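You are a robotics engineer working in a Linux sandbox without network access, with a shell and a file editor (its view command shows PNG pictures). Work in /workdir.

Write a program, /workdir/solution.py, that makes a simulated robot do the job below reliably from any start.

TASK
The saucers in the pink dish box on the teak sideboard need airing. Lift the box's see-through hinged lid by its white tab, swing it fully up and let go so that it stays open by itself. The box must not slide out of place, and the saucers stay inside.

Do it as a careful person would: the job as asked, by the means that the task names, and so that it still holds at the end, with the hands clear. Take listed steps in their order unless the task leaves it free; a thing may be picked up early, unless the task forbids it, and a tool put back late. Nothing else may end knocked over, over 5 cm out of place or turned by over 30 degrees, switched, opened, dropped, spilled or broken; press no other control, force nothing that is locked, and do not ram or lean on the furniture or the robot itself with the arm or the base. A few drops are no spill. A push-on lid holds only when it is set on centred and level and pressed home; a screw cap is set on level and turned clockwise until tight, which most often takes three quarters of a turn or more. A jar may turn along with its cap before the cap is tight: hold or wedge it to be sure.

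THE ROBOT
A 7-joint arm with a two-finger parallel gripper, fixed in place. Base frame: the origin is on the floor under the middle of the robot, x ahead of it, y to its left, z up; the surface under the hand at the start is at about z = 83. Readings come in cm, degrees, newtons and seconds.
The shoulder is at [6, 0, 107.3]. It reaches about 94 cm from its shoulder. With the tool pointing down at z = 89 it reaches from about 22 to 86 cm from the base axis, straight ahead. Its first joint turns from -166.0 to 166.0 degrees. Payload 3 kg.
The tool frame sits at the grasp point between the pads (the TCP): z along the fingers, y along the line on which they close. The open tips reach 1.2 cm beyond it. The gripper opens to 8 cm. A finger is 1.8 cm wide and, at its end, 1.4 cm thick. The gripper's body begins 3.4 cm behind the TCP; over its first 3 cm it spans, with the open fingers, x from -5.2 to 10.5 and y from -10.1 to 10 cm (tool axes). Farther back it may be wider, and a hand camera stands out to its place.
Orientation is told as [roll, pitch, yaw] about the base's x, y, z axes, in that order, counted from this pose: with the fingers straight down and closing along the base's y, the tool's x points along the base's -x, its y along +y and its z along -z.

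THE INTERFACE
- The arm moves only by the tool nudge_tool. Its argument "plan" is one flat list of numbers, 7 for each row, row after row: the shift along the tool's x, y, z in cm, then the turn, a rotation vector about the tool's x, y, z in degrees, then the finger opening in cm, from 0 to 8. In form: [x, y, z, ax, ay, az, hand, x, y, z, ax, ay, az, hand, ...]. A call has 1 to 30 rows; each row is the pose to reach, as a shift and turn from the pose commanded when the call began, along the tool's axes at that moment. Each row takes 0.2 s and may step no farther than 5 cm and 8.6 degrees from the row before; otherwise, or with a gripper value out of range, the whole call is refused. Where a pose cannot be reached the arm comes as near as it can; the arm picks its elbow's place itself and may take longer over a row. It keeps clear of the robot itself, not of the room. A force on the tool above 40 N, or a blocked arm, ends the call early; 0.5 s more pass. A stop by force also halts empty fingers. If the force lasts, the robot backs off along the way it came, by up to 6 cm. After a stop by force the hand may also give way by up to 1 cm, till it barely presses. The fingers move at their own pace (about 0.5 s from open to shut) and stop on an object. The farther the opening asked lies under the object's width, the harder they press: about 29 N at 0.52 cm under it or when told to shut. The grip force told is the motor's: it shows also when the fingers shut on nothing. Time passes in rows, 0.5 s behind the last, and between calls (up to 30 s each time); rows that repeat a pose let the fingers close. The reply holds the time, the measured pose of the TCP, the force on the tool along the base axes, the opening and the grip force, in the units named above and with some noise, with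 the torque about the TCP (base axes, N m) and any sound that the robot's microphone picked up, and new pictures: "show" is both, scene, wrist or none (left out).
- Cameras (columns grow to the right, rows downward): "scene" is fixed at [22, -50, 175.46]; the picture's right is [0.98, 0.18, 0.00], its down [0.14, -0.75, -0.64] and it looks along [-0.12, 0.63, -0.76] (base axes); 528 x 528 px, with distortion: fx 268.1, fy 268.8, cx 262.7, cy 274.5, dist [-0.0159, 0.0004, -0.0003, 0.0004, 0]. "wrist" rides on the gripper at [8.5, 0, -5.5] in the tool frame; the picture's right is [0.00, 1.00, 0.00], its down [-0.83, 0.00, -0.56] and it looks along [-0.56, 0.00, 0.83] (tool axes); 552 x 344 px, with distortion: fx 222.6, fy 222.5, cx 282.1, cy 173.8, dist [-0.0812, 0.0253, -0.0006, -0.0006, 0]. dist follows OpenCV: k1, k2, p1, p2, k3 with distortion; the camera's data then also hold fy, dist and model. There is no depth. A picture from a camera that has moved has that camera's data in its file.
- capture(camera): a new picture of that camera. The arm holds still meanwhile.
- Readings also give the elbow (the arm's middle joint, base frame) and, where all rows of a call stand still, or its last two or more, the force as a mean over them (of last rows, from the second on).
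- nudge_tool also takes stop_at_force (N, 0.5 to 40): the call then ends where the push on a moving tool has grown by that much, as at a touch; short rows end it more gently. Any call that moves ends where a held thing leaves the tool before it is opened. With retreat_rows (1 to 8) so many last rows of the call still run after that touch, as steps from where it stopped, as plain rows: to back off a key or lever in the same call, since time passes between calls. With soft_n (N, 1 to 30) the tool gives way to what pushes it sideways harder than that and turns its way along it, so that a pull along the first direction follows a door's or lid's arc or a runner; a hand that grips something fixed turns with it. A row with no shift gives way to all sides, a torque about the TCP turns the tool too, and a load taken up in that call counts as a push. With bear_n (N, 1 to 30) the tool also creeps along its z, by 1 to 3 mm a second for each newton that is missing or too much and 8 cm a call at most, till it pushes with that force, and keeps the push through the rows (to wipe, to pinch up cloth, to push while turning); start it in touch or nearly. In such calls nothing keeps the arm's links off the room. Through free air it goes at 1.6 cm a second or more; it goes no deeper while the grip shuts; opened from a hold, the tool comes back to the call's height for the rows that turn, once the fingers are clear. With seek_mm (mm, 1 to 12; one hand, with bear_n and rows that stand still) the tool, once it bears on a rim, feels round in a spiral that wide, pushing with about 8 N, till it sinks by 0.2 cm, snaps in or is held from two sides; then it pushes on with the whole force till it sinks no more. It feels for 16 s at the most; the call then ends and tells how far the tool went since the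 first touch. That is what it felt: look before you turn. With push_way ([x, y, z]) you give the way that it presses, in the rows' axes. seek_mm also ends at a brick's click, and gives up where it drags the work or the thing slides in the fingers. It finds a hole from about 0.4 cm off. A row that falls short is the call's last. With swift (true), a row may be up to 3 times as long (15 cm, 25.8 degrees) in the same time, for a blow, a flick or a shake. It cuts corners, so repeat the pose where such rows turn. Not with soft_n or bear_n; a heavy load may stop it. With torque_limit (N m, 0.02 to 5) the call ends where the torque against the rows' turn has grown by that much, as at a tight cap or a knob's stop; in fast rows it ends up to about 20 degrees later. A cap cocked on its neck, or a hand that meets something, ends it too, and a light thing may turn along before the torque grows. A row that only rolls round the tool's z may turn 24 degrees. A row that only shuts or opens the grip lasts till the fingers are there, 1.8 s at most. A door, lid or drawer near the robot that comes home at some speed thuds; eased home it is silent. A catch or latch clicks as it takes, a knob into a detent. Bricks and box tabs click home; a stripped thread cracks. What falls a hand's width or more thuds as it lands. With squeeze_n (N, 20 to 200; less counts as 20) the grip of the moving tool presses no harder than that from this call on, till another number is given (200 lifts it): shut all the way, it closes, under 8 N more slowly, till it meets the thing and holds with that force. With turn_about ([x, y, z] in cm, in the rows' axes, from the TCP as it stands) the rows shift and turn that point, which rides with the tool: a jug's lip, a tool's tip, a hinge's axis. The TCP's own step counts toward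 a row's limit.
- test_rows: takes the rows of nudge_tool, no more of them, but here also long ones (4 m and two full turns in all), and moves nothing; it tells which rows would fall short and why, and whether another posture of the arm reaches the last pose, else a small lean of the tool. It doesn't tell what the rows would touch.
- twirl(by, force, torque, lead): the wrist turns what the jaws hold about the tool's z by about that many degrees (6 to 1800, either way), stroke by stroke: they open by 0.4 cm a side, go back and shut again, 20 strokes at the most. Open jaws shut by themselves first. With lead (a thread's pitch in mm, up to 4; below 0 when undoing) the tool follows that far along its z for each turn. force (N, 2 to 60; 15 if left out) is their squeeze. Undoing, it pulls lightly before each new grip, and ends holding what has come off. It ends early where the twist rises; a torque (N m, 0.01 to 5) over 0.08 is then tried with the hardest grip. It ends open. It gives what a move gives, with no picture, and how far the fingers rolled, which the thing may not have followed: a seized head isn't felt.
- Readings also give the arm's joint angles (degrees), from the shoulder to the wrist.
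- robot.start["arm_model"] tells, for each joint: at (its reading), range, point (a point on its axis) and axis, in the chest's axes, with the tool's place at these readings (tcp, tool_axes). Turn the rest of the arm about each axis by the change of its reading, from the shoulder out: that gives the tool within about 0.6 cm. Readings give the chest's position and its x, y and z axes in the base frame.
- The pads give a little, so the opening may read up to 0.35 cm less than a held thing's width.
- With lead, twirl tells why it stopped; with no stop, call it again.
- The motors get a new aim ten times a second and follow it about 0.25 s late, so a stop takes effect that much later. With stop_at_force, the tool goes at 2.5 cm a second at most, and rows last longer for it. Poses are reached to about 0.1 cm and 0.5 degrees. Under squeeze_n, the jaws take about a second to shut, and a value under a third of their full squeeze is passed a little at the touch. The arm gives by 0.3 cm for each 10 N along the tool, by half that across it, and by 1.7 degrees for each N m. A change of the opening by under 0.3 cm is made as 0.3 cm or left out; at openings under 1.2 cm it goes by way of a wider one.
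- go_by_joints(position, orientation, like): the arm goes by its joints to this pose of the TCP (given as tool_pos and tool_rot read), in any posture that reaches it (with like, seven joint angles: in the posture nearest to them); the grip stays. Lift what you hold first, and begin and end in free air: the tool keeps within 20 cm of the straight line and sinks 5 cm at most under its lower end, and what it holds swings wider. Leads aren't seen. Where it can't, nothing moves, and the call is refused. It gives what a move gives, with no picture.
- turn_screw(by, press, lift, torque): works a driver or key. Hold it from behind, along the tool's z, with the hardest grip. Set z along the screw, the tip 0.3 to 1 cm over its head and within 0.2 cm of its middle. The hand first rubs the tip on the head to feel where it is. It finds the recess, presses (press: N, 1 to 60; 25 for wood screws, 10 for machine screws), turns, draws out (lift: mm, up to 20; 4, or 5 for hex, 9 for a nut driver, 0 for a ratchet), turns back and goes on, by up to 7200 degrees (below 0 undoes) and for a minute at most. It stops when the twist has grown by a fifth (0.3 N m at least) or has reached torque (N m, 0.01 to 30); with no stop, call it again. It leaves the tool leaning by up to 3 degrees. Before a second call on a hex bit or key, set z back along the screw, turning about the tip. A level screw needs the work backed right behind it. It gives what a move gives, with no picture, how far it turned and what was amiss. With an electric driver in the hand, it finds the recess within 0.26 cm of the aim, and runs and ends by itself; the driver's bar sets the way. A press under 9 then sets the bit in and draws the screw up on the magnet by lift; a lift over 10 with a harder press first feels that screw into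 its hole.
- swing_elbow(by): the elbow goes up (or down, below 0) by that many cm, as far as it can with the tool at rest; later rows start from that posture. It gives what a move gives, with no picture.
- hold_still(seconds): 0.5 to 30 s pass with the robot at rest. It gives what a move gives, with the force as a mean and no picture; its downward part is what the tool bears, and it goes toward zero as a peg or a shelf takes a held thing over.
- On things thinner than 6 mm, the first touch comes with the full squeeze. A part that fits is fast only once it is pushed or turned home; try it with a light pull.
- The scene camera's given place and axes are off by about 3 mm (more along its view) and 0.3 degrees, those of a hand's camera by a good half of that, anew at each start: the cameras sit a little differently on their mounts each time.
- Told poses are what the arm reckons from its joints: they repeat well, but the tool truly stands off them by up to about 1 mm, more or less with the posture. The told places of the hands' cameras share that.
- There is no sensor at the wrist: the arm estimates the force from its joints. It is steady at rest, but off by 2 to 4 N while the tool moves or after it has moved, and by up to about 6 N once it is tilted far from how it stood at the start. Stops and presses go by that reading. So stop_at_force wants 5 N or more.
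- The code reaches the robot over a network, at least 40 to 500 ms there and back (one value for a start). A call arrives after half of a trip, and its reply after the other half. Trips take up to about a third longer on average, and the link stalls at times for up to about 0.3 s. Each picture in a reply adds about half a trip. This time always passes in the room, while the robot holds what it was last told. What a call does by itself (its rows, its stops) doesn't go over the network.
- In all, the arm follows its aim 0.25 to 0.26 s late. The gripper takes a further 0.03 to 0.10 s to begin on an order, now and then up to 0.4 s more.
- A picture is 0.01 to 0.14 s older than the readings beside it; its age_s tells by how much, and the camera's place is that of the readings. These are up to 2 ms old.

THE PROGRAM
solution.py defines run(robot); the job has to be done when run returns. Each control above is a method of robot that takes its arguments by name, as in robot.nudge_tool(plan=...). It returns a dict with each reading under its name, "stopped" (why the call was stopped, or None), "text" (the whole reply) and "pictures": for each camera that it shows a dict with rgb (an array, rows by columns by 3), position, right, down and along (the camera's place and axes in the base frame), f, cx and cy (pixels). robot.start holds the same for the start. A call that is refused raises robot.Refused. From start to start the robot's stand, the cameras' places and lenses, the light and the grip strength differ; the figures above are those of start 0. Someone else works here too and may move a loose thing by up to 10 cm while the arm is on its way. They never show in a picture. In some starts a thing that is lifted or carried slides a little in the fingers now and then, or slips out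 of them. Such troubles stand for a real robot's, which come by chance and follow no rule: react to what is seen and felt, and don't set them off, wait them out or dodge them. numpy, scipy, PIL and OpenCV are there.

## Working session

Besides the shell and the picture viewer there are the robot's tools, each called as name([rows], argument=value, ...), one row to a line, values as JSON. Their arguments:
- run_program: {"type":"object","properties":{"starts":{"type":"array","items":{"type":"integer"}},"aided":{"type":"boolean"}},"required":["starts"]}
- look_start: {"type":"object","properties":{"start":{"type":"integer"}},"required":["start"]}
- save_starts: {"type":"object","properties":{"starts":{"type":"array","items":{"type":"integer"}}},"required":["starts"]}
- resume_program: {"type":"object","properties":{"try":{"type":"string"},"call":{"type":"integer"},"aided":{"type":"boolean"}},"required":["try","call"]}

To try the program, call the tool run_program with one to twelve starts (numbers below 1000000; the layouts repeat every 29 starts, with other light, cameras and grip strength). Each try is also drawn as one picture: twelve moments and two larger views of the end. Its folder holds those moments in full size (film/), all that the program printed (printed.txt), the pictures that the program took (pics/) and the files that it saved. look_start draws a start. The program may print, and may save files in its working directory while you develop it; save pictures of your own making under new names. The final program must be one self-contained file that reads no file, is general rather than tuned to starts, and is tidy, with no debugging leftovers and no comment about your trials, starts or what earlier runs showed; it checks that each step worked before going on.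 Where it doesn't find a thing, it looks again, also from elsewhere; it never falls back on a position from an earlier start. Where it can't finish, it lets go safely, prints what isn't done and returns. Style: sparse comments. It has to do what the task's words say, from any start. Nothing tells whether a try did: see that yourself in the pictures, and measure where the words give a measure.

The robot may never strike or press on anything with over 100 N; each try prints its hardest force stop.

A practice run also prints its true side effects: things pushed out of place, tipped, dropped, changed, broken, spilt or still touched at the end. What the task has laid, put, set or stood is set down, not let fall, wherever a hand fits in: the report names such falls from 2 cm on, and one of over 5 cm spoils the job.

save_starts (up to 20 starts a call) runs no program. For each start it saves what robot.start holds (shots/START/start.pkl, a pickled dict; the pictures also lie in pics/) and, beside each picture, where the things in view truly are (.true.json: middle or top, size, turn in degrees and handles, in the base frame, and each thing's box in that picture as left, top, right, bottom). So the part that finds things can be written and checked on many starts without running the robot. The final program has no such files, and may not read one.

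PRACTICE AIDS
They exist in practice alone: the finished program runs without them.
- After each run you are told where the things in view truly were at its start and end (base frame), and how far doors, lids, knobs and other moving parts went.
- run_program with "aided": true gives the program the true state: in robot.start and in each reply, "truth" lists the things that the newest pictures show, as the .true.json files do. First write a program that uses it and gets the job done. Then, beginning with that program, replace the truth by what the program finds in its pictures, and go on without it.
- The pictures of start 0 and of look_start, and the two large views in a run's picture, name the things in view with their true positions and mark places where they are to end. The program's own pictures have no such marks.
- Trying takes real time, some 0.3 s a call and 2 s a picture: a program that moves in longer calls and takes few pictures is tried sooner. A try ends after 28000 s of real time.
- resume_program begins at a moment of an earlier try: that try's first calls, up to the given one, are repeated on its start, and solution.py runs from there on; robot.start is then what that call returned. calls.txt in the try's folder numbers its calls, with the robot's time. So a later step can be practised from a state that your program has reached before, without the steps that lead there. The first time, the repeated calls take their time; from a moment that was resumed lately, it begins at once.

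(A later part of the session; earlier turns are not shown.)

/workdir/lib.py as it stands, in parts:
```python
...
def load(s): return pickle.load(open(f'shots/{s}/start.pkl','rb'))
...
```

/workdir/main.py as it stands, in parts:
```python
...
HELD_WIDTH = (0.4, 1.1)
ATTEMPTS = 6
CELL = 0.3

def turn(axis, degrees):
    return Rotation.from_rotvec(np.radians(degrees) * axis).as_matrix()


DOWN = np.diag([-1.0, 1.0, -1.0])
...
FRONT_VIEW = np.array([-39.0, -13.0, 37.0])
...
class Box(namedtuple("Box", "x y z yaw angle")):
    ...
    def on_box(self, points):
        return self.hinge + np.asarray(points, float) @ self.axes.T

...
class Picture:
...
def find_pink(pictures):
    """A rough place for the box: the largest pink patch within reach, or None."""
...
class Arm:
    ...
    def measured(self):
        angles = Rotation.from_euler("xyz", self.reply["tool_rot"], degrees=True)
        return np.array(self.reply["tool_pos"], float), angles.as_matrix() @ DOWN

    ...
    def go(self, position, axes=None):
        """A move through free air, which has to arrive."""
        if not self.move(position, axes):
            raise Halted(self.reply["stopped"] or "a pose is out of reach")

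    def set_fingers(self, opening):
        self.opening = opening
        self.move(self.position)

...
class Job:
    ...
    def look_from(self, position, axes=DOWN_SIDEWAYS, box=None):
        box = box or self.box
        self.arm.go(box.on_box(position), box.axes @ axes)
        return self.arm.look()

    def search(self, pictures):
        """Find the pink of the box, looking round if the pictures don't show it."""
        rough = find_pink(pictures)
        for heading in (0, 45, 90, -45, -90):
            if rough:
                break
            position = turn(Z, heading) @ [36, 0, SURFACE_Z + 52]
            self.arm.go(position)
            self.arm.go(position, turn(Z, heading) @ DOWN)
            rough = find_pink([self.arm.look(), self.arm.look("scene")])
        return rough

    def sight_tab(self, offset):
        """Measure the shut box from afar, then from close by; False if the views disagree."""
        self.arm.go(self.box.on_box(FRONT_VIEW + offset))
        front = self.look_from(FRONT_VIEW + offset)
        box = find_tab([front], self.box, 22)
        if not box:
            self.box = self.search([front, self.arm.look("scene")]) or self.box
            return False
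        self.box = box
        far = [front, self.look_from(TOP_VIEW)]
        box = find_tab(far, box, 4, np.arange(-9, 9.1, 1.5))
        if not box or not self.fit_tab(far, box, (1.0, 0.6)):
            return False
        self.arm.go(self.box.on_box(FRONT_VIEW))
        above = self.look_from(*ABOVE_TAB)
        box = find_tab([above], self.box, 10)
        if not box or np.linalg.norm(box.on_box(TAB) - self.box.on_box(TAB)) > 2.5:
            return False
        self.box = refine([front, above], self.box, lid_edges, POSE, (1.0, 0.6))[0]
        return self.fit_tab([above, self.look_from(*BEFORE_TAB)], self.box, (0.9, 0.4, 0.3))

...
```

```bash
cd /workdir && python3 - <<'E'
import pickle,glob,os,numpy as np
ss=sorted(int(os.path.basename(d)) for d in glob.glob('shots/*'))
for s in ss:
    d=pickle.load(open(f'shots/{s}/start.pkl','rb'))
    if s==0: print(d.keys()); print(d['arm_model'])
    k=[k for k in d if 'joint' in k][0]
    print(s,s%29,d['tool_pos'],d['tool_rot'],d[k],d['elbow'], np.round(d['arm_model']['joints'][0]['point'],1) if 'joints' in d['arm_model'] else '')
E
```

```text
dict_keys(['stopped', 'text', 't', 'tool_pos', 'tool_rot', 'ft_force', 'torque', 'gripper_width', 'finger_force', 'joint angles', 'elbow', 'chest position', 'chest axes', 'pictures', 'arm_model'])
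{'at': [17.49, -19.21, 4.85, 100.54, 1.55, 98.64, 22.28], 'range': [[-164.0, 164.0], [-99.0, 99.0], [-164.0, 164.0], [6.0, 174.0], [-164.0, 164.0], [-33.0, 179.0], [-209.0, 119.0]], 'point': [[6.0, 0.0, 0.0], [6.0, 0.0, 0.0], [-3.92, -3.12, 29.84], [3.28, -0.13, 32.55], [37.17, 14.04, 46.44], [37.17, 14.04, 46.44], [45.31, 17.36, 35.74]], 'axis': [[0.0, 0.0, 1.0], [-0.3006, 0.9538, 0.0], [-0.3138, -0.0989, 0.9443], [-0.3756, 0.9263, -0.0278], [0.9147, 0.3754, 0.1495], [-0.3795, 0.9252, -0.0011], [-0.0003, -0.0013, -1.0]], 'slides': [False, False, False, False, False, False, False], 'tcp': [45.31, 17.35, 25.74], 'tool_axes': [[-1.0, -0.0005, 0.0003], [-0.0005, 1.0, -0.0013], [-0.0003, -0.0013, -1.0]]}
0 0 [45.3, 17.34, 133.04] [-0.1, 0.0, 0.0] [17.5, -19.2, 4.9, 100.5, 1.6, 98.6, 22.3] [3.29, -0.1, 139.81] 
1 1 [52.15, 17.43, 136.16] [0.0, 0.0, 0.0] [17.0, -5.3, 3.4, 81.2, 0.3, 104.1, 20.5] [10.9, 2.0, 139.51] 
2 2 [25.71, 42.86, 138.33] [0.0, 0.0, 0.0] [62.8, -7.2, 2.2, 79.8, 0.3, 107.4, 65.1] [7.59, 3.9, 139.7] 
3 3 [21.61, 34.36, 139.03] [-0.1, -0.2, -0.2] [56.4, -23.2, 6.2, 94.3, 2.4, 108.7, 63.1] [2.5, -3.61, 139.6] 
4 4 [26.23, 48.36, 132.56] [-0.1, 0.0, 0.0] [65.3, -2.3, 1.9, 83.4, 0.1, 98.9, 67.3] [8.71, 6.5, 139.2] 
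5 5 [-3.37, 48.39, 130.47] [0.0, 0.0, 0.0] [124.2, -10.3, -20.3, 94.9, -3.6, 94.8, 103.9] [7.2, 3.31, 139.79] 
6 6 [28.92, 27.55, 133.72] [0.0, 0.0, -0.1] [39.2, -30.9, 7.1, 109.0, 3.7, 101.6, 46.1] [-1.8, -5.0, 138.59] 
7 7 [41.44, 23.51, 139.18] [0.0, 0.0, 0.0] [30.2, -14.8, 2.6, 86.5, 0.7, 108.4, 32.9] [5.71, 0.28, 140.0] 
8 8 [14.23, 36.98, 140.06] [0.0, 0.1, -0.1] [70.8, -21.8, 4.5, 91.4, 1.9, 110.4, 75.7] [4.01, -3.71, 139.71] 
9 9 [26.89, 40.38, 138.35] [0.1, -0.1, 0.0] [60.5, -10.6, 1.8, 83.5, 0.3, 106.9, 62.4] [6.91, 2.11, 139.9] 
10 10 [-6.88, 55.57, 135.08] [-0.1, -0.1, 0.0] [104.3, 10.5, -1.5, 62.8, 0.2, 106.8, 102.9] [2.83, 13.51, 136.89] 
11 11 [20.97, 43.26, 132.52] [0.0, 0.0, 0.0] [68.6, -14.6, 1.9, 97.0, 0.5, 97.6, 70.5] [5.82, 0.1, 140.01] 
12 12 [16.18, 37.75, 141.89] [0.1, 0.0, 0.0] [67.2, -17.9, 5.5, 84.7, 1.8, 113.1, 73.1] [4.49, -1.41, 139.91] 
13 13 [5.91, 52.89, 132.55] [0.0, 0.0, 0.0] [82.0, -1.4, 7.9, 82.4, 0.2, 99.0, 89.9] [5.9, 7.51, 139.11] 
14 14 [25.3, 36.03, 139.89] [0.0, 0.0, 0.0] [56.6, -17.1, 3.8, 87.4, 1.2, 109.6, 60.7] [4.79, -0.9, 139.9] 
15 15 [30.76, 37.48, 139.56] [0.0, 0.0, 0.0] [51.7, -10.2, 4.0, 81.0, 0.8, 109.1, 55.9] [7.09, 2.3, 139.89] 
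16 16 [15.34, 46.0, 138.24] [0.1, -0.1, 0.0] [77.9, -7.9, 0.5, 80.8, 0.0, 107.0, 78.5] [6.7, 3.7, 139.71] 
17 17 [31.07, 37.05, 134.81] [0.0, 0.0, 0.0] [52.9, -14.9, 2.4, 93.6, 0.6, 101.2, 55.4] [5.6, 0.11, 140.0] 
18 18 [26.1, 28.71, 136.74] [0.0, 0.0, -0.1] [44.0, -29.8, 6.8, 103.4, 3.5, 106.2, 51.0] [-0.89, -5.31, 138.81] 
19 19 [41.27, 25.47, 132.63] [0.1, 0.0, 0.0] [32.5, -18.6, 2.6, 100.7, 0.9, 97.8, 35.1] [3.9, -0.91, 139.89] 
20 20 [-8.52, 32.5, 130.46] [0.0, 0.0, 0.0] [20.5, 61.3, 140.7, 111.9, -38.5, 116.8, -200.7] [27.31, 13.52, 128.09] 
21 21 [24.58, 33.52, 142.16] [0.0, 0.0, -0.1] [53.4, -18.8, 5.3, 85.0, 1.9, 113.7, 59.2] [4.0, -1.5, 139.91] 
22 22 [35.12, 29.71, 142.57] [0.1, -0.1, -0.1] [31.8, -12.9, 10.7, 78.3, 2.6, 114.2, 43.4] [5.91, 1.68, 139.89] 
23 23 [17.07, 47.71, 135.47] [0.0, 0.0, 0.0] [75.1, -6.6, 1.6, 83.9, 0.2, 102.8, 76.8] [6.9, 4.5, 139.59] 
24 24 [30.47, 32.94, 137.78] [0.0, 0.0, 0.0] [45.2, -18.9, 6.0, 92.7, 2.0, 106.1, 51.4] [3.59, -1.2, 139.9] 
25 25 [-4.95, 55.78, 130.53] [0.0, 0.1, -0.1] [104.0, 5.1, -3.2, 77.4, 0.3, 97.5, 101.1] [3.8, 10.8, 138.0] 
26 26 [5.03, 45.4, 140.35] [0.0, -0.1, -0.1] [63.0, -9.2, 23.9, 77.6, 3.9, 110.8, 88.0] [4.1, 3.61, 139.69] 
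27 27 [6.83, 32.83, 142.02] [0.1, -0.1, 0.1] [73.0, -28.2, 8.9, 92.8, 4.6, 115.0, 82.7] [2.5, -7.11, 139.0] 
28 28 [20.27, 35.89, 135.91] [0.0, 0.2, 0.0] [60.6, -24.4, 5.2, 100.6, 2.4, 103.9, 65.9] [2.61, -4.49, 139.51] 
29 0 [34.38, 18.4, 142.15] [0.0, 0.0, 0.0] [18.8, -26.4, 8.4, 91.2, 4.1, 114.9, 28.1] [-0.8, -0.98, 139.21] 
30 1 [18.61, 35.97, 142.09] [0.2, -0.1, 0.0] [63.7, -19.4, 4.8, 85.7, 1.7, 113.4, 68.9] [4.19, -2.1, 139.8] 
31 2 [28.44, 29.62, 141.0] [0.2, -0.1, 0.0] [43.1, -22.3, 6.4, 90.1, 2.7, 111.9, 50.0] [2.2, -2.3, 139.68] 
32 3 [17.58, 34.77, 142.41] [0.0, 0.0, 0.0] [61.2, -21.4, 6.8, 86.8, 2.7, 114.5, 68.6] [3.3, -2.9, 139.7] 
33 4 [16.14, 45.75, 137.17] [0.0, 0.0, 0.0] [75.5, -9.0, 1.7, 83.7, 0.3, 105.3, 77.3] [6.62, 3.21, 139.81] 
34 5 [-3.85, 48.35, 130.45] [-0.1, 0.0, -0.1] [123.9, -10.1, -19.6, 94.8, -3.4, 94.8, 104.4] [7.09, 3.31, 139.8] 
35 6 [31.21, 38.4, 139.12] [-0.1, -0.1, -0.1] [55.1, -8.7, 1.5, 80.2, 0.1, 108.6, 56.6] [7.7, 2.9, 139.8] 
36 7 [43.98, 20.48, 138.99] [0.0, -0.1, 0.0] [24.6, -14.0, 2.9, 86.0, 0.7, 108.0, 27.7] [6.1, 0.49, 140.0] 
37 8 [-8.14, 38.46, 133.37] [0.0, 0.0, -0.1] [41.2, 67.8, 139.5, 96.5, -52.9, 131.1, -197.5] [22.7, 21.72, 125.1] 
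38 9 [3.01, 50.7, 134.08] [0.1, 0.0, 0.0] [68.5, -4.8, 23.1, 83.6, 2.0, 100.8, 91.9] [4.79, 5.7, 139.4] 
39 10 [42.17, 15.5, 142.87] [0.0, 0.0, 0.0] [15.4, -16.2, 5.6, 81.3, 1.7, 114.9, 21.5] [4.9, 0.51, 139.91] 
40 11 [36.37, 26.45, 133.79] [0.0, 0.0, 0.0] [33.8, -23.3, 5.2, 103.0, 2.1, 100.3, 38.9] [1.5, -2.1, 139.6] 
41 12 [39.14, 31.9, 134.15] [0.0, 0.0, 0.0] [39.5, -13.2, 3.6, 93.0, 0.9, 100.2, 43.2] [6.31, 0.9, 139.9] 
42 13 [-11.48, 54.75, 130.48] [0.0, 0.0, 0.0] [88.3, 6.9, 21.5, 75.6, -2.6, 97.9, 109.3] [3.3, 11.5, 137.7] 
43 14 [14.78, 38.27, 133.4] [0.0, 0.0, 0.0] [69.2, -25.3, 5.5, 105.3, 2.4, 99.9, 74.6] [3.12, -5.4, 139.4] 
44 15 [-10.11, 32.02, 136.69] [0.0, 0.0, 0.0] [73.2, 79.4, 158.8, 91.4, -59.8, 155.7, -168.4] [11.7, 29.2, 120.7] 
45 16 [34.07, 26.2, 135.97] [0.0, 0.0, 0.0] [35.5, -24.8, 5.1, 100.8, 2.2, 103.9, 40.7] [0.79, -2.79, 139.39] 
46 17 [33.23, 22.39, 139.35] [0.0, 0.0, -0.2] [29.6, -27.0, 6.1, 96.9, 2.9, 109.9, 36.2] [-0.59, -2.68, 139.2] 
47 18 [17.55, 37.73, 142.44] [0.0, 0.0, 0.0] [67.1, -16.5, 4.2, 82.3, 1.3, 114.1, 71.7] [5.0, -0.8, 139.92] 
48 19 [13.01, 38.93, 143.15] [0.0, 0.1, -0.1] [63.9, -15.8, 11.5, 80.0, 3.5, 115.5, 76.6] [4.2, -0.01, 139.89] 
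49 20 [-12.53, 54.54, 130.47] [0.0, 0.0, 0.0] [77.5, 8.1, 35.2, 75.3, -4.7, 98.1, 111.8] [3.78, 11.9, 137.6] 
50 21 [45.06, 24.36, 138.96] [0.0, 0.0, -0.1] [30.9, -8.7, 0.9, 80.4, 0.2, 108.3, 31.9] [8.78, 1.8, 139.81] 
51 22 [-3.44, 48.36, 130.47] [0.0, 0.0, 0.0] [123.5, -10.2, -19.7, 94.9, -3.4, 94.8, 103.8] [7.19, 3.2, 139.8] 
52 23 [26.02, 31.76, 142.02] [0.0, 0.1, -0.1] [49.7, -20.3, 5.4, 86.6, 2.1, 113.7, 55.7] [3.31, -2.02, 139.78] 
53 24 [51.24, 21.41, 136.21] [0.0, 0.0, 0.0] [26.6, -3.8, -1.2, 79.5, -0.1, 104.4, 25.4] [11.49, 2.59, 139.39] 
54 25 [35.1, 24.22, 135.02] [0.1, 0.0, -0.2] [30.2, -26.6, 6.4, 103.7, 3.0, 102.6, 36.7] [-0.4, -2.61, 139.19] 
55 26 [-12.01, 47.02, 135.1] [0.0, 0.0, -0.3] [53.9, 59.9, 129.5, 75.8, -62.2, 131.0, -208.4] [15.39, 23.7, 127.72] 
56 27 [35.93, 22.12, 141.81] [0.0, 0.0, 0.0] [26.9, -21.1, 6.4, 87.6, 2.5, 113.4, 33.9] [2.18, -0.9, 139.7] 
57 28 [32.71, 40.84, 135.49] [0.0, 0.0, 0.0] [53.0, -7.0, 3.4, 84.2, 0.4, 102.7, 56.5] [8.21, 3.69, 139.71] 
58 0 [8.58, 40.13, 137.32] [0.1, 0.0, 0.0] [71.2, -21.2, 10.8, 95.1, 4.0, 105.6, 82.3] [3.3, -3.11, 139.7] 
887 17 [-14.0, 46.46, 133.7] [0.0, 0.0, 0.0] [49.5, 55.6, 124.4, 79.8, -55.1, 124.0, -208.7] [16.11, 22.22, 129.02] 
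```

```bash
cd /workdir
cat > fk.py <<'E'
import pickle,numpy as np
from scipy.spatial.transform import Rotation as R
def fk(d,q):
    m=d['arm_model']; T=np.eye(4); pts=[]
    for at,p,a,qq in zip(m['at'],m['point'],m['axis'],q):
        p=np.array(p,float); pts.append((T@np.r_[p,1])[:3])
        r=R.from_rotvec(np.radians(qq-at)*np.array(a)/np.linalg.norm(a)).as_matrix()
        M=np.eye(4); M[:3,:3]=r; M[:3,3]=p-r@p; T=T@M
    tcp=(T@np.r_[m['tcp'],1])[:3]; ax=T[:3,:3]@np.array(m['tool_axes']).T
    o=np.array(d['chest position'])
    return np.array(pts)+o,tcp+o,ax
if __name__=='__main__':
    np.set_printoptions(precision=0,suppress=True,linewidth=200)
    for s in (20,37,44,55,887):
        d=pickle.load(open(f'shots/{s}/start.pkl','rb')); q0=np.array(d['joint angles'])
        for name,q1 in (('side',np.array([78,-19,3,100,1,99,-9.])),):
            print(s,name)
            for t in np.linspace(0,1,7):
                p,tcp,ax=fk(d,q0+(q1-q0)*t); print('  elbow',p[3],'wrist',p[4],'tcp',tcp,'z',np.round(ax[:,2]*10))
E
python3 fk.py
```

```text
20 side
  elbow [ 27.  14. 128.] wrist [ -0.  29. 151.] tcp [ -9.  32. 130.] z [  0.   0. -10.]
  elbow [ 20.  17. 131.] wrist [-11.  39. 141.] tcp [-14.  36. 119.] z [ 2. -3. -9.]
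  elbow [ 14.  17. 134.] wrist [-15.  44. 132.] tcp [-14.  39. 110.] z [ 3. -4. -8.]
  elbow [  9.  16. 136.] wrist [-12.  48. 129.] tcp [ -9.  42. 107.] z [ 4. -5. -8.]
  elbow [  6.  11. 138.] wrist [ -6.  49. 133.] tcp [ -3.  45. 111.] z [ 3. -5. -8.]
  elbow [  4.   5. 139.] wrist [  1.  44. 143.] tcp [  4.  46. 121.] z [ 2. -3. -9.]
  elbow [  5.  -2. 140.] wrist [ 11.  34. 154.] tcp [ 12.  43. 133.] z [ -0.  -0. -10.]
37 side
  elbow [ 23.  22. 125.] wrist [  0.  36. 154.] tcp [ -8.  38. 133.] z [  0.   0. -10.]
  elbow [ 16.  22. 129.] wrist [-15.  40. 145.] tcp [-17.  39. 123.] z [ 3. -2. -9.]
  elbow [ 11.  20. 132.] wrist [-21.  44. 136.] tcp [-18.  40. 114.] z [ 5. -3. -8.]
  elbow [  7.  17. 135.] wrist [-19.  47. 132.] tcp [-13.  43. 111.] z [ 5. -4. -8.]
  elbow [  5.  12. 137.] wrist [-11.  48. 135.] tcp [ -6.  46. 114.] z [ 4. -4. -8.]
  elbow [  4.   6. 139.] wrist [ -1.  44. 144.] tcp [  2.  46. 122.] z [ 2. -3. -9.]
  elbow [  5.  -2. 140.] wrist [ 11.  34. 154.] tcp [ 12.  43. 133.] z [ -0.  -0. -10.]
44 side
  elbow [ 12.  29. 121.] wrist [ -1.  34. 157.] tcp [-10.  32. 137.] z [ -0.  -0. -10.]
  elbow [  7.  26. 127.] wrist [-22.  28. 153.] tcp [-23.  27. 131.] z [ 4.  0. -9.]
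  elbow [  4.  23. 131.] wrist [-33.  29. 143.] tcp [-27.  27. 121.] z [ 6. -1. -8.]
  elbow [  2.  19. 134.] wrist [-33.  35. 135.] tcp [-25.  32. 114.] z [ 7. -3. -7.]
  elbow [  2.  13. 137.] wrist [-24.  43. 135.] tcp [-16.  40. 114.] z [ 6. -4. -7.]
  elbow [  3.   7. 139.] wrist [ -8.  44. 143.] tcp [ -3.  45. 121.] z [ 3. -4. -9.]
  elbow [  5.  -2. 140.] wrist [ 11.  34. 154.] tcp [ 12.  43. 133.] z [ -0.  -0. -10.]
55 side
  elbow [ 15.  24. 128.] wrist [ -4.  43. 156.] tcp [-12.  47. 135.] z [ -0.  -0. -10.]
  elbow [ 11.  22. 131.] wrist [-17.  43. 149.] tcp [-19.  46. 127.] z [  3.  -1. -10.]
  elbow [  7.  20. 133.] wrist [-22.  44. 143.] tcp [-19.  46. 120.] z [ 4. -2. -9.]
  elbow [  5.  16. 136.] wrist [-20.  46. 139.] tcp [-14.  47. 118.] z [ 5. -3. -8.]
  elbow [  4.  11. 138.] wrist [-12.  47. 141.] tcp [ -7.  48. 120.] z [ 4. -3. -9.]
  elbow [  4.   5. 139.] wrist [ -2.  43. 147.] tcp [  2.  47. 126.] z [ 2. -2. -9.]
  elbow [  5.  -2. 140.] wrist [ 11.  34. 154.] tcp [ 12.  43. 133.] z [ -0.  -0. -10.]
887 side
  elbow [ 16.  22. 129.] wrist [ -6.  42. 154.] tcp [-14.  46. 134.] z [ -0.  -0. -10.]
  elbow [ 11.  21. 132.] wrist [-17.  44. 147.] tcp [-19.  46. 125.] z [  2.  -1. -10.]
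  elbow [  8.  19. 134.] wrist [-20.  46. 141.] tcp [-18.  47. 119.] z [ 4. -2. -9.]
  elbow [  5.  15. 136.] wrist [-17.  47. 139.] tcp [-13.  48. 117.] z [ 4. -3. -9.]
  elbow [  4.  11. 138.] wrist [-10.  47. 141.] tcp [ -5.  48. 119.] z [ 4. -3. -9.]
  elbow [  4.   5. 140.] wrist [ -1.  43. 147.] tcp [  3.  47. 126.] z [  2.  -2. -10.]
  elbow [  5.  -2. 140.] wrist [ 11.  34. 154.] tcp [ 12.  43. 133.] z [ -0.  -0. -10.]
```

```bash
cd /workdir && cp main.py solution.py && cat >> solution.py <<'E'


def run(robot):
    job = Job(robot)
    box = job.search([Picture(p) for p in robot.start["pictures"].values()])
    p = box.on_box(FRONT_VIEW)
    b = np.degrees(np.arctan2(p[1], p[0] - 6))
    like = [float(b), -15, 0, 95, 0, 100, float(b) - 90]
    try:
        r = robot.go_by_joints(position=[float(v) for v in p], orientation=[0, 0, 90], like=like)
        print(r["text"])
    except robot.Refused as e:
        print("refused", e)
        for dz in (0, 8):
            try:
                r = robot.go_by_joints(position=[float(v) for v in p + dz * Z], orientation=[0, 0, 0], like=like[:6] + [float(b)])
                print(r["text"])
                break
            except robot.Refused as e:
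                print("refused", e)
E
```

```text
(no output)
```

run_program(starts=[887,20,37,44,55], aided=true)

```text
start 887: the program ran to its end; ended at 6 s after 1 calls; force stops 0; side effects: none; picture: runs/014_start887/film.png
truly, at the start (base frame, cm): pink dish box lid middle [36.7, 55.0, 105.4], turned to -0.0 degrees (shut 0.0, open 60.0)
truly, at the end (base frame, cm): pink dish box lid middle [36.7, 55.0, 105.4], turned to -0.0 degrees (shut 0.0, open 60.0)
truly, parts that move: pink dish box lid turns from 0 (shut) to 60 (open) degrees: -0 at the start, -0 to -0 on the way, -0 at the end
t: 5.7
tool_pos: [11.25, 43.48, 132.76]
tool_rot: [0.2, 0.0, 89.9]
ft_force: [0.2, 1.0, 1.1]
torque: [-0.15, 0.14, -0.12]
gripper_width: 8.0
finger_force: 0.0
joint angles: [80.4, -17.9, 2.1, 99.8, 0.8, 98.1, -7.5]
elbow: [5.39, -1.79, 139.92]
chest position: [-0.0, 0.01, 107.29]
chest axes: [[1.0, 0.0, 0.0], [0.0, 1.0, 0.0], [0.0, 0.0, 1.0]]

start 20: the program ran to its end; ended at 6 s after 1 calls; force stops 0; side effects: none; picture: runs/014_start20/film.png
truly, at the start (base frame, cm): pink dish box lid middle [36.7, 50.0, 105.4], turned to -0.0 degrees (shut 0.0, open 60.0)
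truly, at the end (base frame, cm): pink dish box lid middle [36.7, 50.0, 105.4], turned to -0.0 degrees (shut 0.0, open 60.0)
truly, parts that move: pink dish box lid turns from 0 (shut) to 60 (open) degrees: -0 at the start, -0 to -0 on the way, -0 at the end
t: 6.1
tool_pos: [13.16, 38.0, 132.78]
tool_rot: [0.0, -0.1, 90.2]
ft_force: [0.4, -0.6, 0.7]
torque: [0.19, -0.01, 0.01]
gripper_width: 7.99
finger_force: 0.0
joint angles: [72.6, -26.8, 4.6, 107.6, 2.1, 99.0, -13.1]
elbow: [3.3, -6.4, 139.19]
chest position: [-0.0, -0.03, 107.31]
chest axes: [[1.0, 0.0, 0.0], [0.0, 1.0, 0.0], [0.0, 0.0, 1.0]]

start 37: the program ran to its end; ended at 6 s after 1 calls; force stops 0; side effects: none; picture: runs/014_start37/film.png
truly, at the start (base frame, cm): pink dish box lid middle [36.7, 50.0, 105.4], turned to -0.0 degrees (shut 0.0, open 60.0)
truly, at the end (base frame, cm): pink dish box lid middle [36.7, 50.0, 105.4], turned to -0.0 degrees (shut 0.0, open 60.0)
truly, parts that move: pink dish box lid turns from 0 (shut) to 60 (open) degrees: -0 at the start, -0 to -0 on the way, -0 at the end
t: 5.7
tool_pos: [11.73, 37.99, 132.81]
tool_rot: [0.0, 0.0, 90.1]
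ft_force: [-0.9, 0.0, -0.4]
torque: [-0.18, -0.12, 0.13]
gripper_width: 8.01
finger_force: 0.0
joint angles: [70.4, -27.2, 7.6, 107.6, 3.5, 99.4, -12.4]
elbow: [2.61, -6.39, 139.09]
chest position: [-0.01, 0.0, 107.3]
chest axes: [[1.0, 0.0, 0.0], [0.0, 1.0, 0.0], [0.0, 0.0, 1.0]]

start 44: the program ran to its end; ended at 6 s after 1 calls; force stops 0; side effects: none; picture: runs/014_start44/film.png
truly, at the start (base frame, cm): pink dish box lid middle [36.7, 55.0, 105.4], turned to -0.0 degrees (shut 0.0, open 60.0)
truly, at the end (base frame, cm): pink dish box lid middle [36.7, 55.0, 105.4], turned to -0.0 degrees (shut 0.0, open 60.0)
truly, parts that move: pink dish box lid turns from 0 (shut) to 60 (open) degrees: -0 at the start, -0 to -0 on the way, -0 at the end
t: 5.8
tool_pos: [10.17, 43.53, 132.69]
tool_rot: [0.1, 0.0, 90.1]
ft_force: [-1.1, 0.4, -0.2]
torque: [0.1, 0.07, 0.1]
gripper_width: 8.02
finger_force: 0.0
joint angles: [81.3, -18.1, 2.5, 100.1, 0.9, 98.0, -6.3]
elbow: [5.39, -1.89, 139.9]
chest position: [0.01, 0.01, 107.31]
chest axes: [[1.0, 0.0, 0.0], [0.0, 1.0, -0.0001], [0.0, 0.0001, 1.0]]

start 55: the program ran to its end; ended at 6 s after 1 calls; force stops 0; side effects: none; picture: runs/014_start55/film.png
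truly, at the start (base frame, cm): pink dish box lid middle [36.7, 50.0, 105.4], turned to -0.0 degrees (shut 0.0, open 60.0)
truly, at the end (base frame, cm): pink dish box lid middle [36.7, 50.0, 105.4], turned to -0.0 degrees (shut 0.0, open 60.0)
truly, parts that move: pink dish box lid turns from 0 (shut) to 60 (open) degrees: -0 at the start, -0 to -0 on the way, -0 at the end
t: 5.9
tool_pos: [11.17, 38.03, 132.78]
tool_rot: [0.0, -0.1, 90.1]
ft_force: [2.4, -0.6, -0.2]
torque: [0.17, 0.2, -0.05]
gripper_width: 8.01
finger_force: 0.0
joint angles: [69.3, -27.5, 8.9, 107.8, 4.2, 99.3, -12.3]
elbow: [2.17, -6.4, 139.09]
chest position: [-0.01, 0.0, 107.28]
chest axes: [[1.0, 0.0, 0.0], [0.0, 1.0, -0.0001], [0.0, 0.0001, 1.0]]
```

View /workdir/runs/014_start887/film.png

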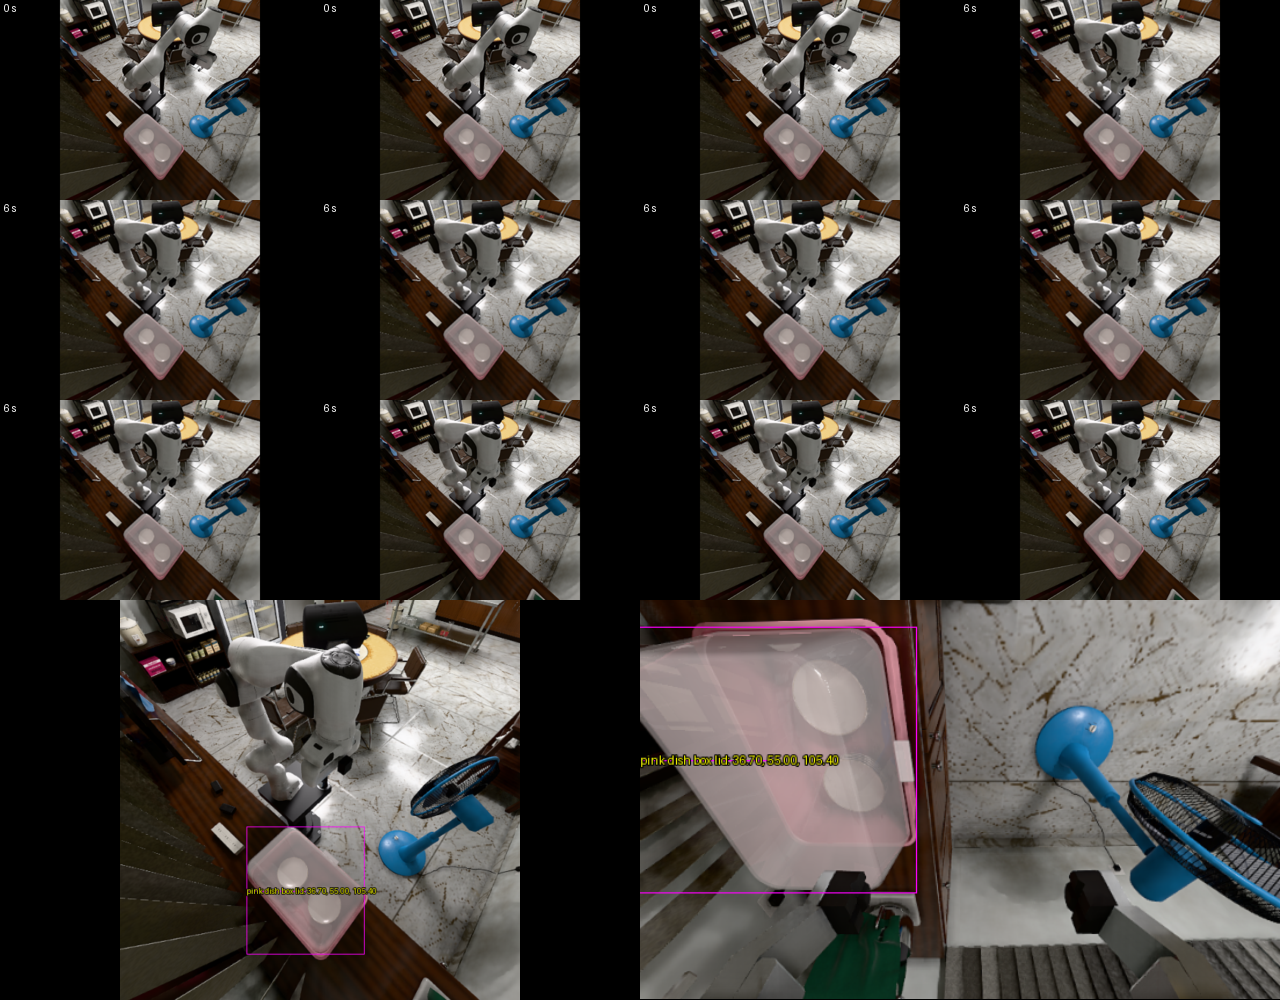

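```bash
cd /workdir && ls runs/014_start*/film | head -40
```

```text
runs/014_start20/film:
00_0s.png
01_0s.png
02_0s.png
03_6s.png
04_6s.png
05_6s.png
06_6s.png
07_6s.png
08_6s.png
09_6s.png
10_6s.png
11_6s.png

runs/014_start37/film:
00_0s.png
01_0s.png
02_0s.png
03_6s.png
04_6s.png
05_6s.png
06_6s.png
07_6s.png
08_6s.png
09_6s.png
10_6s.png
11_6s.png

runs/014_start44/film:
00_0s.png
01_0s.png
02_0s.png
03_6s.png
04_6s.png
05_6s.png
06_6s.png
07_6s.png
08_6s.png
09_6s.png
10_6s.png
```

```bash
cd /workdir && python3 - <<'E'
s=open('main.py').read()
s=s.replace('''    def set_fingers(self, opening):
''','''    def untwist(self, position, yaw):
        """From a twisted posture, go by the joints to this spot, fingers down and elbow up."""
        if abs(self.reply["joint angles"][2]) < TWISTED:
            return
        bearing = float(np.degrees(np.arctan2(position[1], position[0])))
        with suppress(self.robot.Refused):
            self.reply = self.robot.go_by_joints(
                position=position.tolist(), orientation=[0, 0, float(yaw)],
                like=[bearing, -15, 0, 95, 0, 100, bearing - float(yaw)])
            self.position, self.axes = self.measured()

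    def set_fingers(self, opening):
''')
s=s.replace('''ATTEMPTS = 6
''','''TWISTED = 70.0  # the third joint's angle beyond which the elbow lies out to the side
ATTEMPTS = 6
''')
s=s.replace('''        self.arm.go(self.box.on_box(FRONT_VIEW + offset))
        front = self.look_from(FRONT_VIEW + offset)
''','''        self.arm.untwist(self.box.on_box(FRONT_VIEW + offset), self.box.yaw + 90)
        self.arm.go(self.box.on_box(FRONT_VIEW + offset))
        front = self.look_from(FRONT_VIEW + offset)
''')
s=s.replace('''            self.arm.go(position)
            self.arm.go(position, turn(Z, heading) @ DOWN)
''','''            self.arm.untwist(position, heading)
            self.arm.go(position)
            self.arm.go(position, turn(Z, heading) @ DOWN)
''')
open('main.py','w').write(s)
E
cat > log_wrap.py <<'E'


_run = run
class _Log:
    def __init__(self, robot):
        self.r = robot; self.start = robot.start; self.Refused = robot.Refused; self.n = 0
    def capture(self, **k):
        return self.r.capture(**k)
    def show(self, name, r, k):
        self.n += 1
        f = open("log.txt", "a")
        print(self.n, name, len(k.get("plan", [])) // 7, k.get("stop_at_force"), r["t"], r["tool_pos"], r["tool_rot"], "F", r["ft_force"], "w", r["gripper_width"], r["finger_force"], r["joint angles"], (r["stopped"] or "")[:70], file=f)
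        f.close()
        return r
    def nudge_tool(self, **k):
        return self.show("nudge", self.r.nudge_tool(**k), k)
    def go_by_joints(self, **k):
        return self.show("joints", self.r.go_by_joints(**k), k)
def run(robot):
    _run(_Log(robot))
E
cat main.py log_wrap.py > solution.py
```

```text
(no output)
```

save_starts(starts=[59,60,61,62,63,64,65,66,67,68,69,70,71,72,73,74,75,76,77,78])

```text
shots/59: start.pkl, pics/000_scene.true.json, pics/000_wrist.true.json
shots/60: start.pkl, pics/000_scene.true.json, pics/000_wrist.true.json
shots/61: start.pkl, pics/000_scene.true.json, pics/000_wrist.true.json
shots/62: start.pkl, pics/000_scene.true.json, pics/000_wrist.true.json
shots/63: start.pkl, pics/000_scene.true.json, pics/000_wrist.true.json
shots/64: start.pkl, pics/000_scene.true.json, pics/000_wrist.true.json
shots/65: start.pkl, pics/000_scene.true.json, pics/000_wrist.true.json
shots/66: start.pkl, pics/000_scene.true.json, pics/000_wrist.true.json
shots/67: start.pkl, pics/000_scene.true.json, pics/000_wrist.true.json
shots/68: start.pkl, pics/000_scene.true.json, pics/000_wrist.true.json
shots/69: start.pkl, pics/000_scene.true.json, pics/000_wrist.true.json
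shots/70: start.pkl, pics/000_scene.true.json, pics/000_wrist.true.json
shots/71: start.pkl, pics/000_scene.true.json, pics/000_wrist.true.json
shots/72: start.pkl, pics/000_scene.true.json, pics/000_wrist.true.json
shots/73: start.pkl, pics/000_scene.true.json, pics/000_wrist.true.json
shots/74: start.pkl, pics/000_scene.true.json, pics/000_wrist.true.json
shots/75: start.pkl, pics/000_scene.true.json, pics/000_wrist.true.json
shots/76: start.pkl, pics/000_scene.true.json, pics/000_wrist.true.json
shots/77: start.pkl, pics/000_scene.true.json, pics/000_wrist.true.json
shots/78: start.pkl, pics/000_scene.true.json, pics/000_wrist.true.json
```

save_starts(starts=[79,80,81,82,83,84,85,86,87,88,89,90,91,92,93,94,95,96,97,98])

```text
shots/79: start.pkl, pics/000_scene.true.json, pics/000_wrist.true.json
shots/80: start.pkl, pics/000_scene.true.json, pics/000_wrist.true.json
shots/81: start.pkl, pics/000_scene.true.json, pics/000_wrist.true.json
shots/82: start.pkl, pics/000_scene.true.json, pics/000_wrist.true.json
shots/83: start.pkl, pics/000_scene.true.json, pics/000_wrist.true.json
shots/84: start.pkl, pics/000_scene.true.json, pics/000_wrist.true.json
shots/85: start.pkl, pics/000_scene.true.json, pics/000_wrist.true.json
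shots/86: start.pkl, pics/000_scene.true.json, pics/000_wrist.true.json
shots/87: start.pkl, pics/000_scene.true.json, pics/000_wrist.true.json
shots/88: start.pkl, pics/000_scene.true.json, pics/000_wrist.true.json
shots/89: start.pkl, pics/000_scene.true.json, pics/000_wrist.true.json
shots/90: start.pkl, pics/000_scene.true.json, pics/000_wrist.true.json
shots/91: start.pkl, pics/000_scene.true.json, pics/000_wrist.true.json
shots/92: start.pkl, pics/000_scene.true.json, pics/000_wrist.true.json
shots/93: start.pkl, pics/000_scene.true.json, pics/000_wrist.true.json
shots/94: start.pkl, pics/000_scene.true.json, pics/000_wrist.true.json
shots/95: start.pkl, pics/000_scene.true.json, pics/000_wrist.true.json
shots/96: start.pkl, pics/000_scene.true.json, pics/000_wrist.true.json
shots/97: start.pkl, pics/000_scene.true.json, pics/000_wrist.true.json
shots/98: start.pkl, pics/000_scene.true.json, pics/000_wrist.true.json
```

save_starts(starts=[120,121,122,123,124,125,126,127,128,129,130,131,132,133,134,135,136,137,138,139])

```text
shots/120: start.pkl, pics/000_scene.true.json, pics/000_wrist.true.json
shots/121: start.pkl, pics/000_scene.true.json, pics/000_wrist.true.json
shots/122: start.pkl, pics/000_scene.true.json, pics/000_wrist.true.json
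shots/123: start.pkl, pics/000_scene.true.json, pics/000_wrist.true.json
shots/124: start.pkl, pics/000_scene.true.json, pics/000_wrist.true.json
shots/125: start.pkl, pics/000_scene.true.json, pics/000_wrist.true.json
shots/126: start.pkl, pics/000_scene.true.json, pics/000_wrist.true.json
shots/127: start.pkl, pics/000_scene.true.json, pics/000_wrist.true.json
shots/128: start.pkl, pics/000_scene.true.json, pics/000_wrist.true.json
shots/129: start.pkl, pics/000_scene.true.json, pics/000_wrist.true.json
shots/130: start.pkl, pics/000_scene.true.json, pics/000_wrist.true.json
shots/131: start.pkl, pics/000_scene.true.json, pics/000_wrist.true.json
shots/132: start.pkl, pics/000_scene.true.json, pics/000_wrist.true.json
shots/133: start.pkl, pics/000_scene.true.json, pics/000_wrist.true.json
shots/134: start.pkl, pics/000_scene.true.json, pics/000_wrist.true.json
shots/135: start.pkl, pics/000_scene.true.json, pics/000_wrist.true.json
shots/136: start.pkl, pics/000_scene.true.json, pics/000_wrist.true.json
shots/137: start.pkl, pics/000_scene.true.json, pics/000_wrist.true.json
shots/138: start.pkl, pics/000_scene.true.json, pics/000_wrist.true.json
shots/139: start.pkl, pics/000_scene.true.json, pics/000_wrist.true.json
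```

save_starts(starts=[140,141,142,143,144,145,146,147,148,149,150,151,152,153,154,155,156,157,158,159])

```text
shots/140: start.pkl, pics/000_scene.true.json, pics/000_wrist.true.json
shots/141: start.pkl, pics/000_scene.true.json, pics/000_wrist.true.json
shots/142: start.pkl, pics/000_scene.true.json, pics/000_wrist.true.json
shots/143: start.pkl, pics/000_scene.true.json, pics/000_wrist.true.json
shots/144: start.pkl, pics/000_scene.true.json, pics/000_wrist.true.json
shots/145: start.pkl, pics/000_scene.true.json, pics/000_wrist.true.json
shots/146: start.pkl, pics/000_scene.true.json, pics/000_wrist.true.json
shots/147: start.pkl, pics/000_scene.true.json, pics/000_wrist.true.json
shots/148: start.pkl, pics/000_scene.true.json, pics/000_wrist.true.json
shots/149: start.pkl, pics/000_scene.true.json, pics/000_wrist.true.json
shots/150: start.pkl, pics/000_scene.true.json, pics/000_wrist.true.json
shots/151: start.pkl, pics/000_scene.true.json, pics/000_wrist.true.json
shots/152: start.pkl, pics/000_scene.true.json, pics/000_wrist.true.json
shots/153: start.pkl, pics/000_scene.true.json, pics/000_wrist.true.json
shots/154: start.pkl, pics/000_scene.true.json, pics/000_wrist.true.json
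shots/155: start.pkl, pics/000_scene.true.json, pics/000_wrist.true.json
shots/156: start.pkl, pics/000_scene.true.json, pics/000_wrist.true.json
shots/157: start.pkl, pics/000_scene.true.json, pics/000_wrist.true.json
shots/158: start.pkl, pics/000_scene.true.json, pics/000_wrist.true.json
shots/159: start.pkl, pics/000_scene.true.json, pics/000_wrist.true.json
```

```bash
cd /workdir && python3 - <<'E'
import pickle,glob,os,json,numpy as np
import main as M
ss=sorted(int(os.path.basename(d)) for d in glob.glob('shots/*'))
errs=[];P=[];lay=set()
for s in ss:
    d=pickle.load(open(f'shots/{s}/start.pkl','rb'))
    q=np.array(d['joint angles']); p=np.array(d['tool_pos']); P.append(p)
    b=np.degrees(np.arctan2(p[1],p[0]-6))
    dev=np.abs(q-[b,-15,0,90,0,105,b]).max()
    t=[t for f in glob.glob(f'shots/{s}/pics/*.true.json') for t in json.load(open(f)) if 'lid' in t['name'] and 'pink' in t['name']]
    box=M.find_pink([M.Picture(x) for x in d['pictures'].values()])
    e=None
    if t: lay.add(tuple(t[0]['pivot']))
    if t and box: e=np.round(box.hinge-t[0]['pivot'],1); errs.append(e)
    if dev>32 or e is None or abs(e[0])>2.5 or abs(e[1])>5: print(s,p,q,round(dev),e)
errs=np.array(errs); print(len(ss),errs.min(0),errs.max(0),np.min(P,0),np.max(P,0),lay)
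E
```

```text
Traceback (most recent call last):
  File "<stdin>", line 10, in <module>
TypeError: string indices must be integers, not 'str'
```

```bash
cd /workdir && head -c 300 shots/0/pics/000_scene.true.json; echo; cat > ev2.py <<'E'
import pickle,glob,os,json,numpy as np
import main as M
ss=sorted(int(os.path.basename(d)) for d in glob.glob('shots/*'))
errs=[];P=[];lay=set()
for s in ss:
    d=pickle.load(open(f'shots/{s}/start.pkl','rb'))
    q=np.array(d['joint angles']); p=np.array(d['tool_pos']); P.append(p)
    b=np.degrees(np.arctan2(p[1],p[0]-6))
    dev=np.abs(q-[b,-15,0,90,0,105,b]).max()
    t=[t for f in glob.glob(f'shots/{s}/pics/*.true.json') for t in json.load(open(f))['things'] if 'lid' in t['name'] and 'pink' in t['name']]
    box=M.find_pink([M.Picture(x) for x in d['pictures'].values()])
    e=None
    if t: lay.add(tuple(t[0]['pivot']))
    if t and box: e=np.round(box.hinge-t[0]['pivot'],1); errs.append(e)
    if dev>32 or e is None or abs(e[0])>2.5 or abs(e[1])>5: print(s,p,q,round(dev),e)
errs=np.array(errs); print(len(ss),errs.min(0),errs.max(0),np.min(P,0),np.max(P,0),lay)
E
python3 ev2.py
```

```text
{"time_s": 0.0, "things": [{"name": "pink dish box lid", "centre": [41.7, 50.0, 105.4], "handles": [[27.0, 50.0, 96.4]], "moves": "turns", "axis": [0.0, 1.0, 0.0], "pivot": [55.7, 50.0, 95.8], "now": -0.0, "shut_open": [0.0, 60.0], "box": [311, 178, 388, 265]}, {"name": "back blind slat", "centre": 
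20 [ -8.52  32.5  130.46] [  20.5   61.3  140.7  111.9  -38.5  116.8 -200.7] 315 [1.5 1.  0. ]
37 [ -8.14  38.46 133.37] [  41.2   67.8  139.5   96.5  -52.9  131.1 -197.5] 308 [0. 1. 0.]
44 [-10.11  32.02 136.69] [  73.2   79.4  158.8   91.4  -59.8  155.7 -168.4] 285 [-1.5  1.5  0. ]
49 [-12.53  54.54 130.47] [ 77.5   8.1  35.2  75.3  -4.7  98.1 111.8] 35 [-1.5  1.5  0. ]
55 [-12.01  47.02 135.1 ] [  53.9   59.9  129.5   75.8  -62.2  131.  -208.4] 319 [-0.5  1.   0. ]
57 [ 32.71  40.84 135.49] [ 53.   -7.    3.4  84.2   0.4 102.7  56.5] 8 [0. 6. 0.]
71 [-13.36  54.35 130.45] [ 73.5   8.9  41.   75.   -5.9  98.2 113.3] 41 [-1.5  1.5  0. ]
82 [ 30.34  42.17 135.88] [ 60.   -6.9   0.   83.5   0.  103.3  60. ] 8 [1.  5.5 0. ]
83 [-16.12  45.75 139.17] [  65.5   53.9  128.    62.4  -65.3  135.5 -208.7] 325 [-1.   1.5  0. ]
93 [  5.97  46.71 134.6 ] [ 52.2 -13.9  30.9  90.5   7.3 101.4  83.9] 38 [0.  3.5 0. ]
143 [ -9.83  32.14 130.46] [  38.3   71.9  142.6  109.6  -46.7  127.4 -187.8] 304 [-1.  1.  0.]
150 [ -9.82  32.09 130.48] [  38.2   71.9  142.6  109.6  -46.7  127.4 -187.9] 304 [-0.7  0.5  0. ]
151 [  0.96  50.08 133.33] [59.3 -7.1 33.  86.3  3.9 99.6 92.7] 36 [-0.5  3.   0. ]
155 [ -9.14  32.33 130.46] [  37.3   72.1  142.7  109.7  -46.6  127.6 -188.7] 304 [-0.5  1.5  0. ]
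158 [ -9.28  32.33 137.01] [  71.2   78.6  158.5   90.9  -59.5  155.2 -170.1] 285 [-0.5  1.5  0. ]
159 [ -9.4   32.22 137.42] [  71.    77.7  158.3   90.1  -59.4  155.1 -170.8] 286 [-1.   1.6  0. ]
887 [-14.    46.46 133.7 ] [  49.5   55.6  124.4   79.8  -55.1  124.  -208.7] 322 [-0.5  1.5  0. ]
140 [-1.5 -4.4  0. ] [2. 6. 0.] [-16.12   9.88 130.43] [ 52.15  55.78 143.15] {(50.7, 55.0, 95.8), (55.7, 50.0, 95.8), (50.7, 50.0, 95.8)}
```

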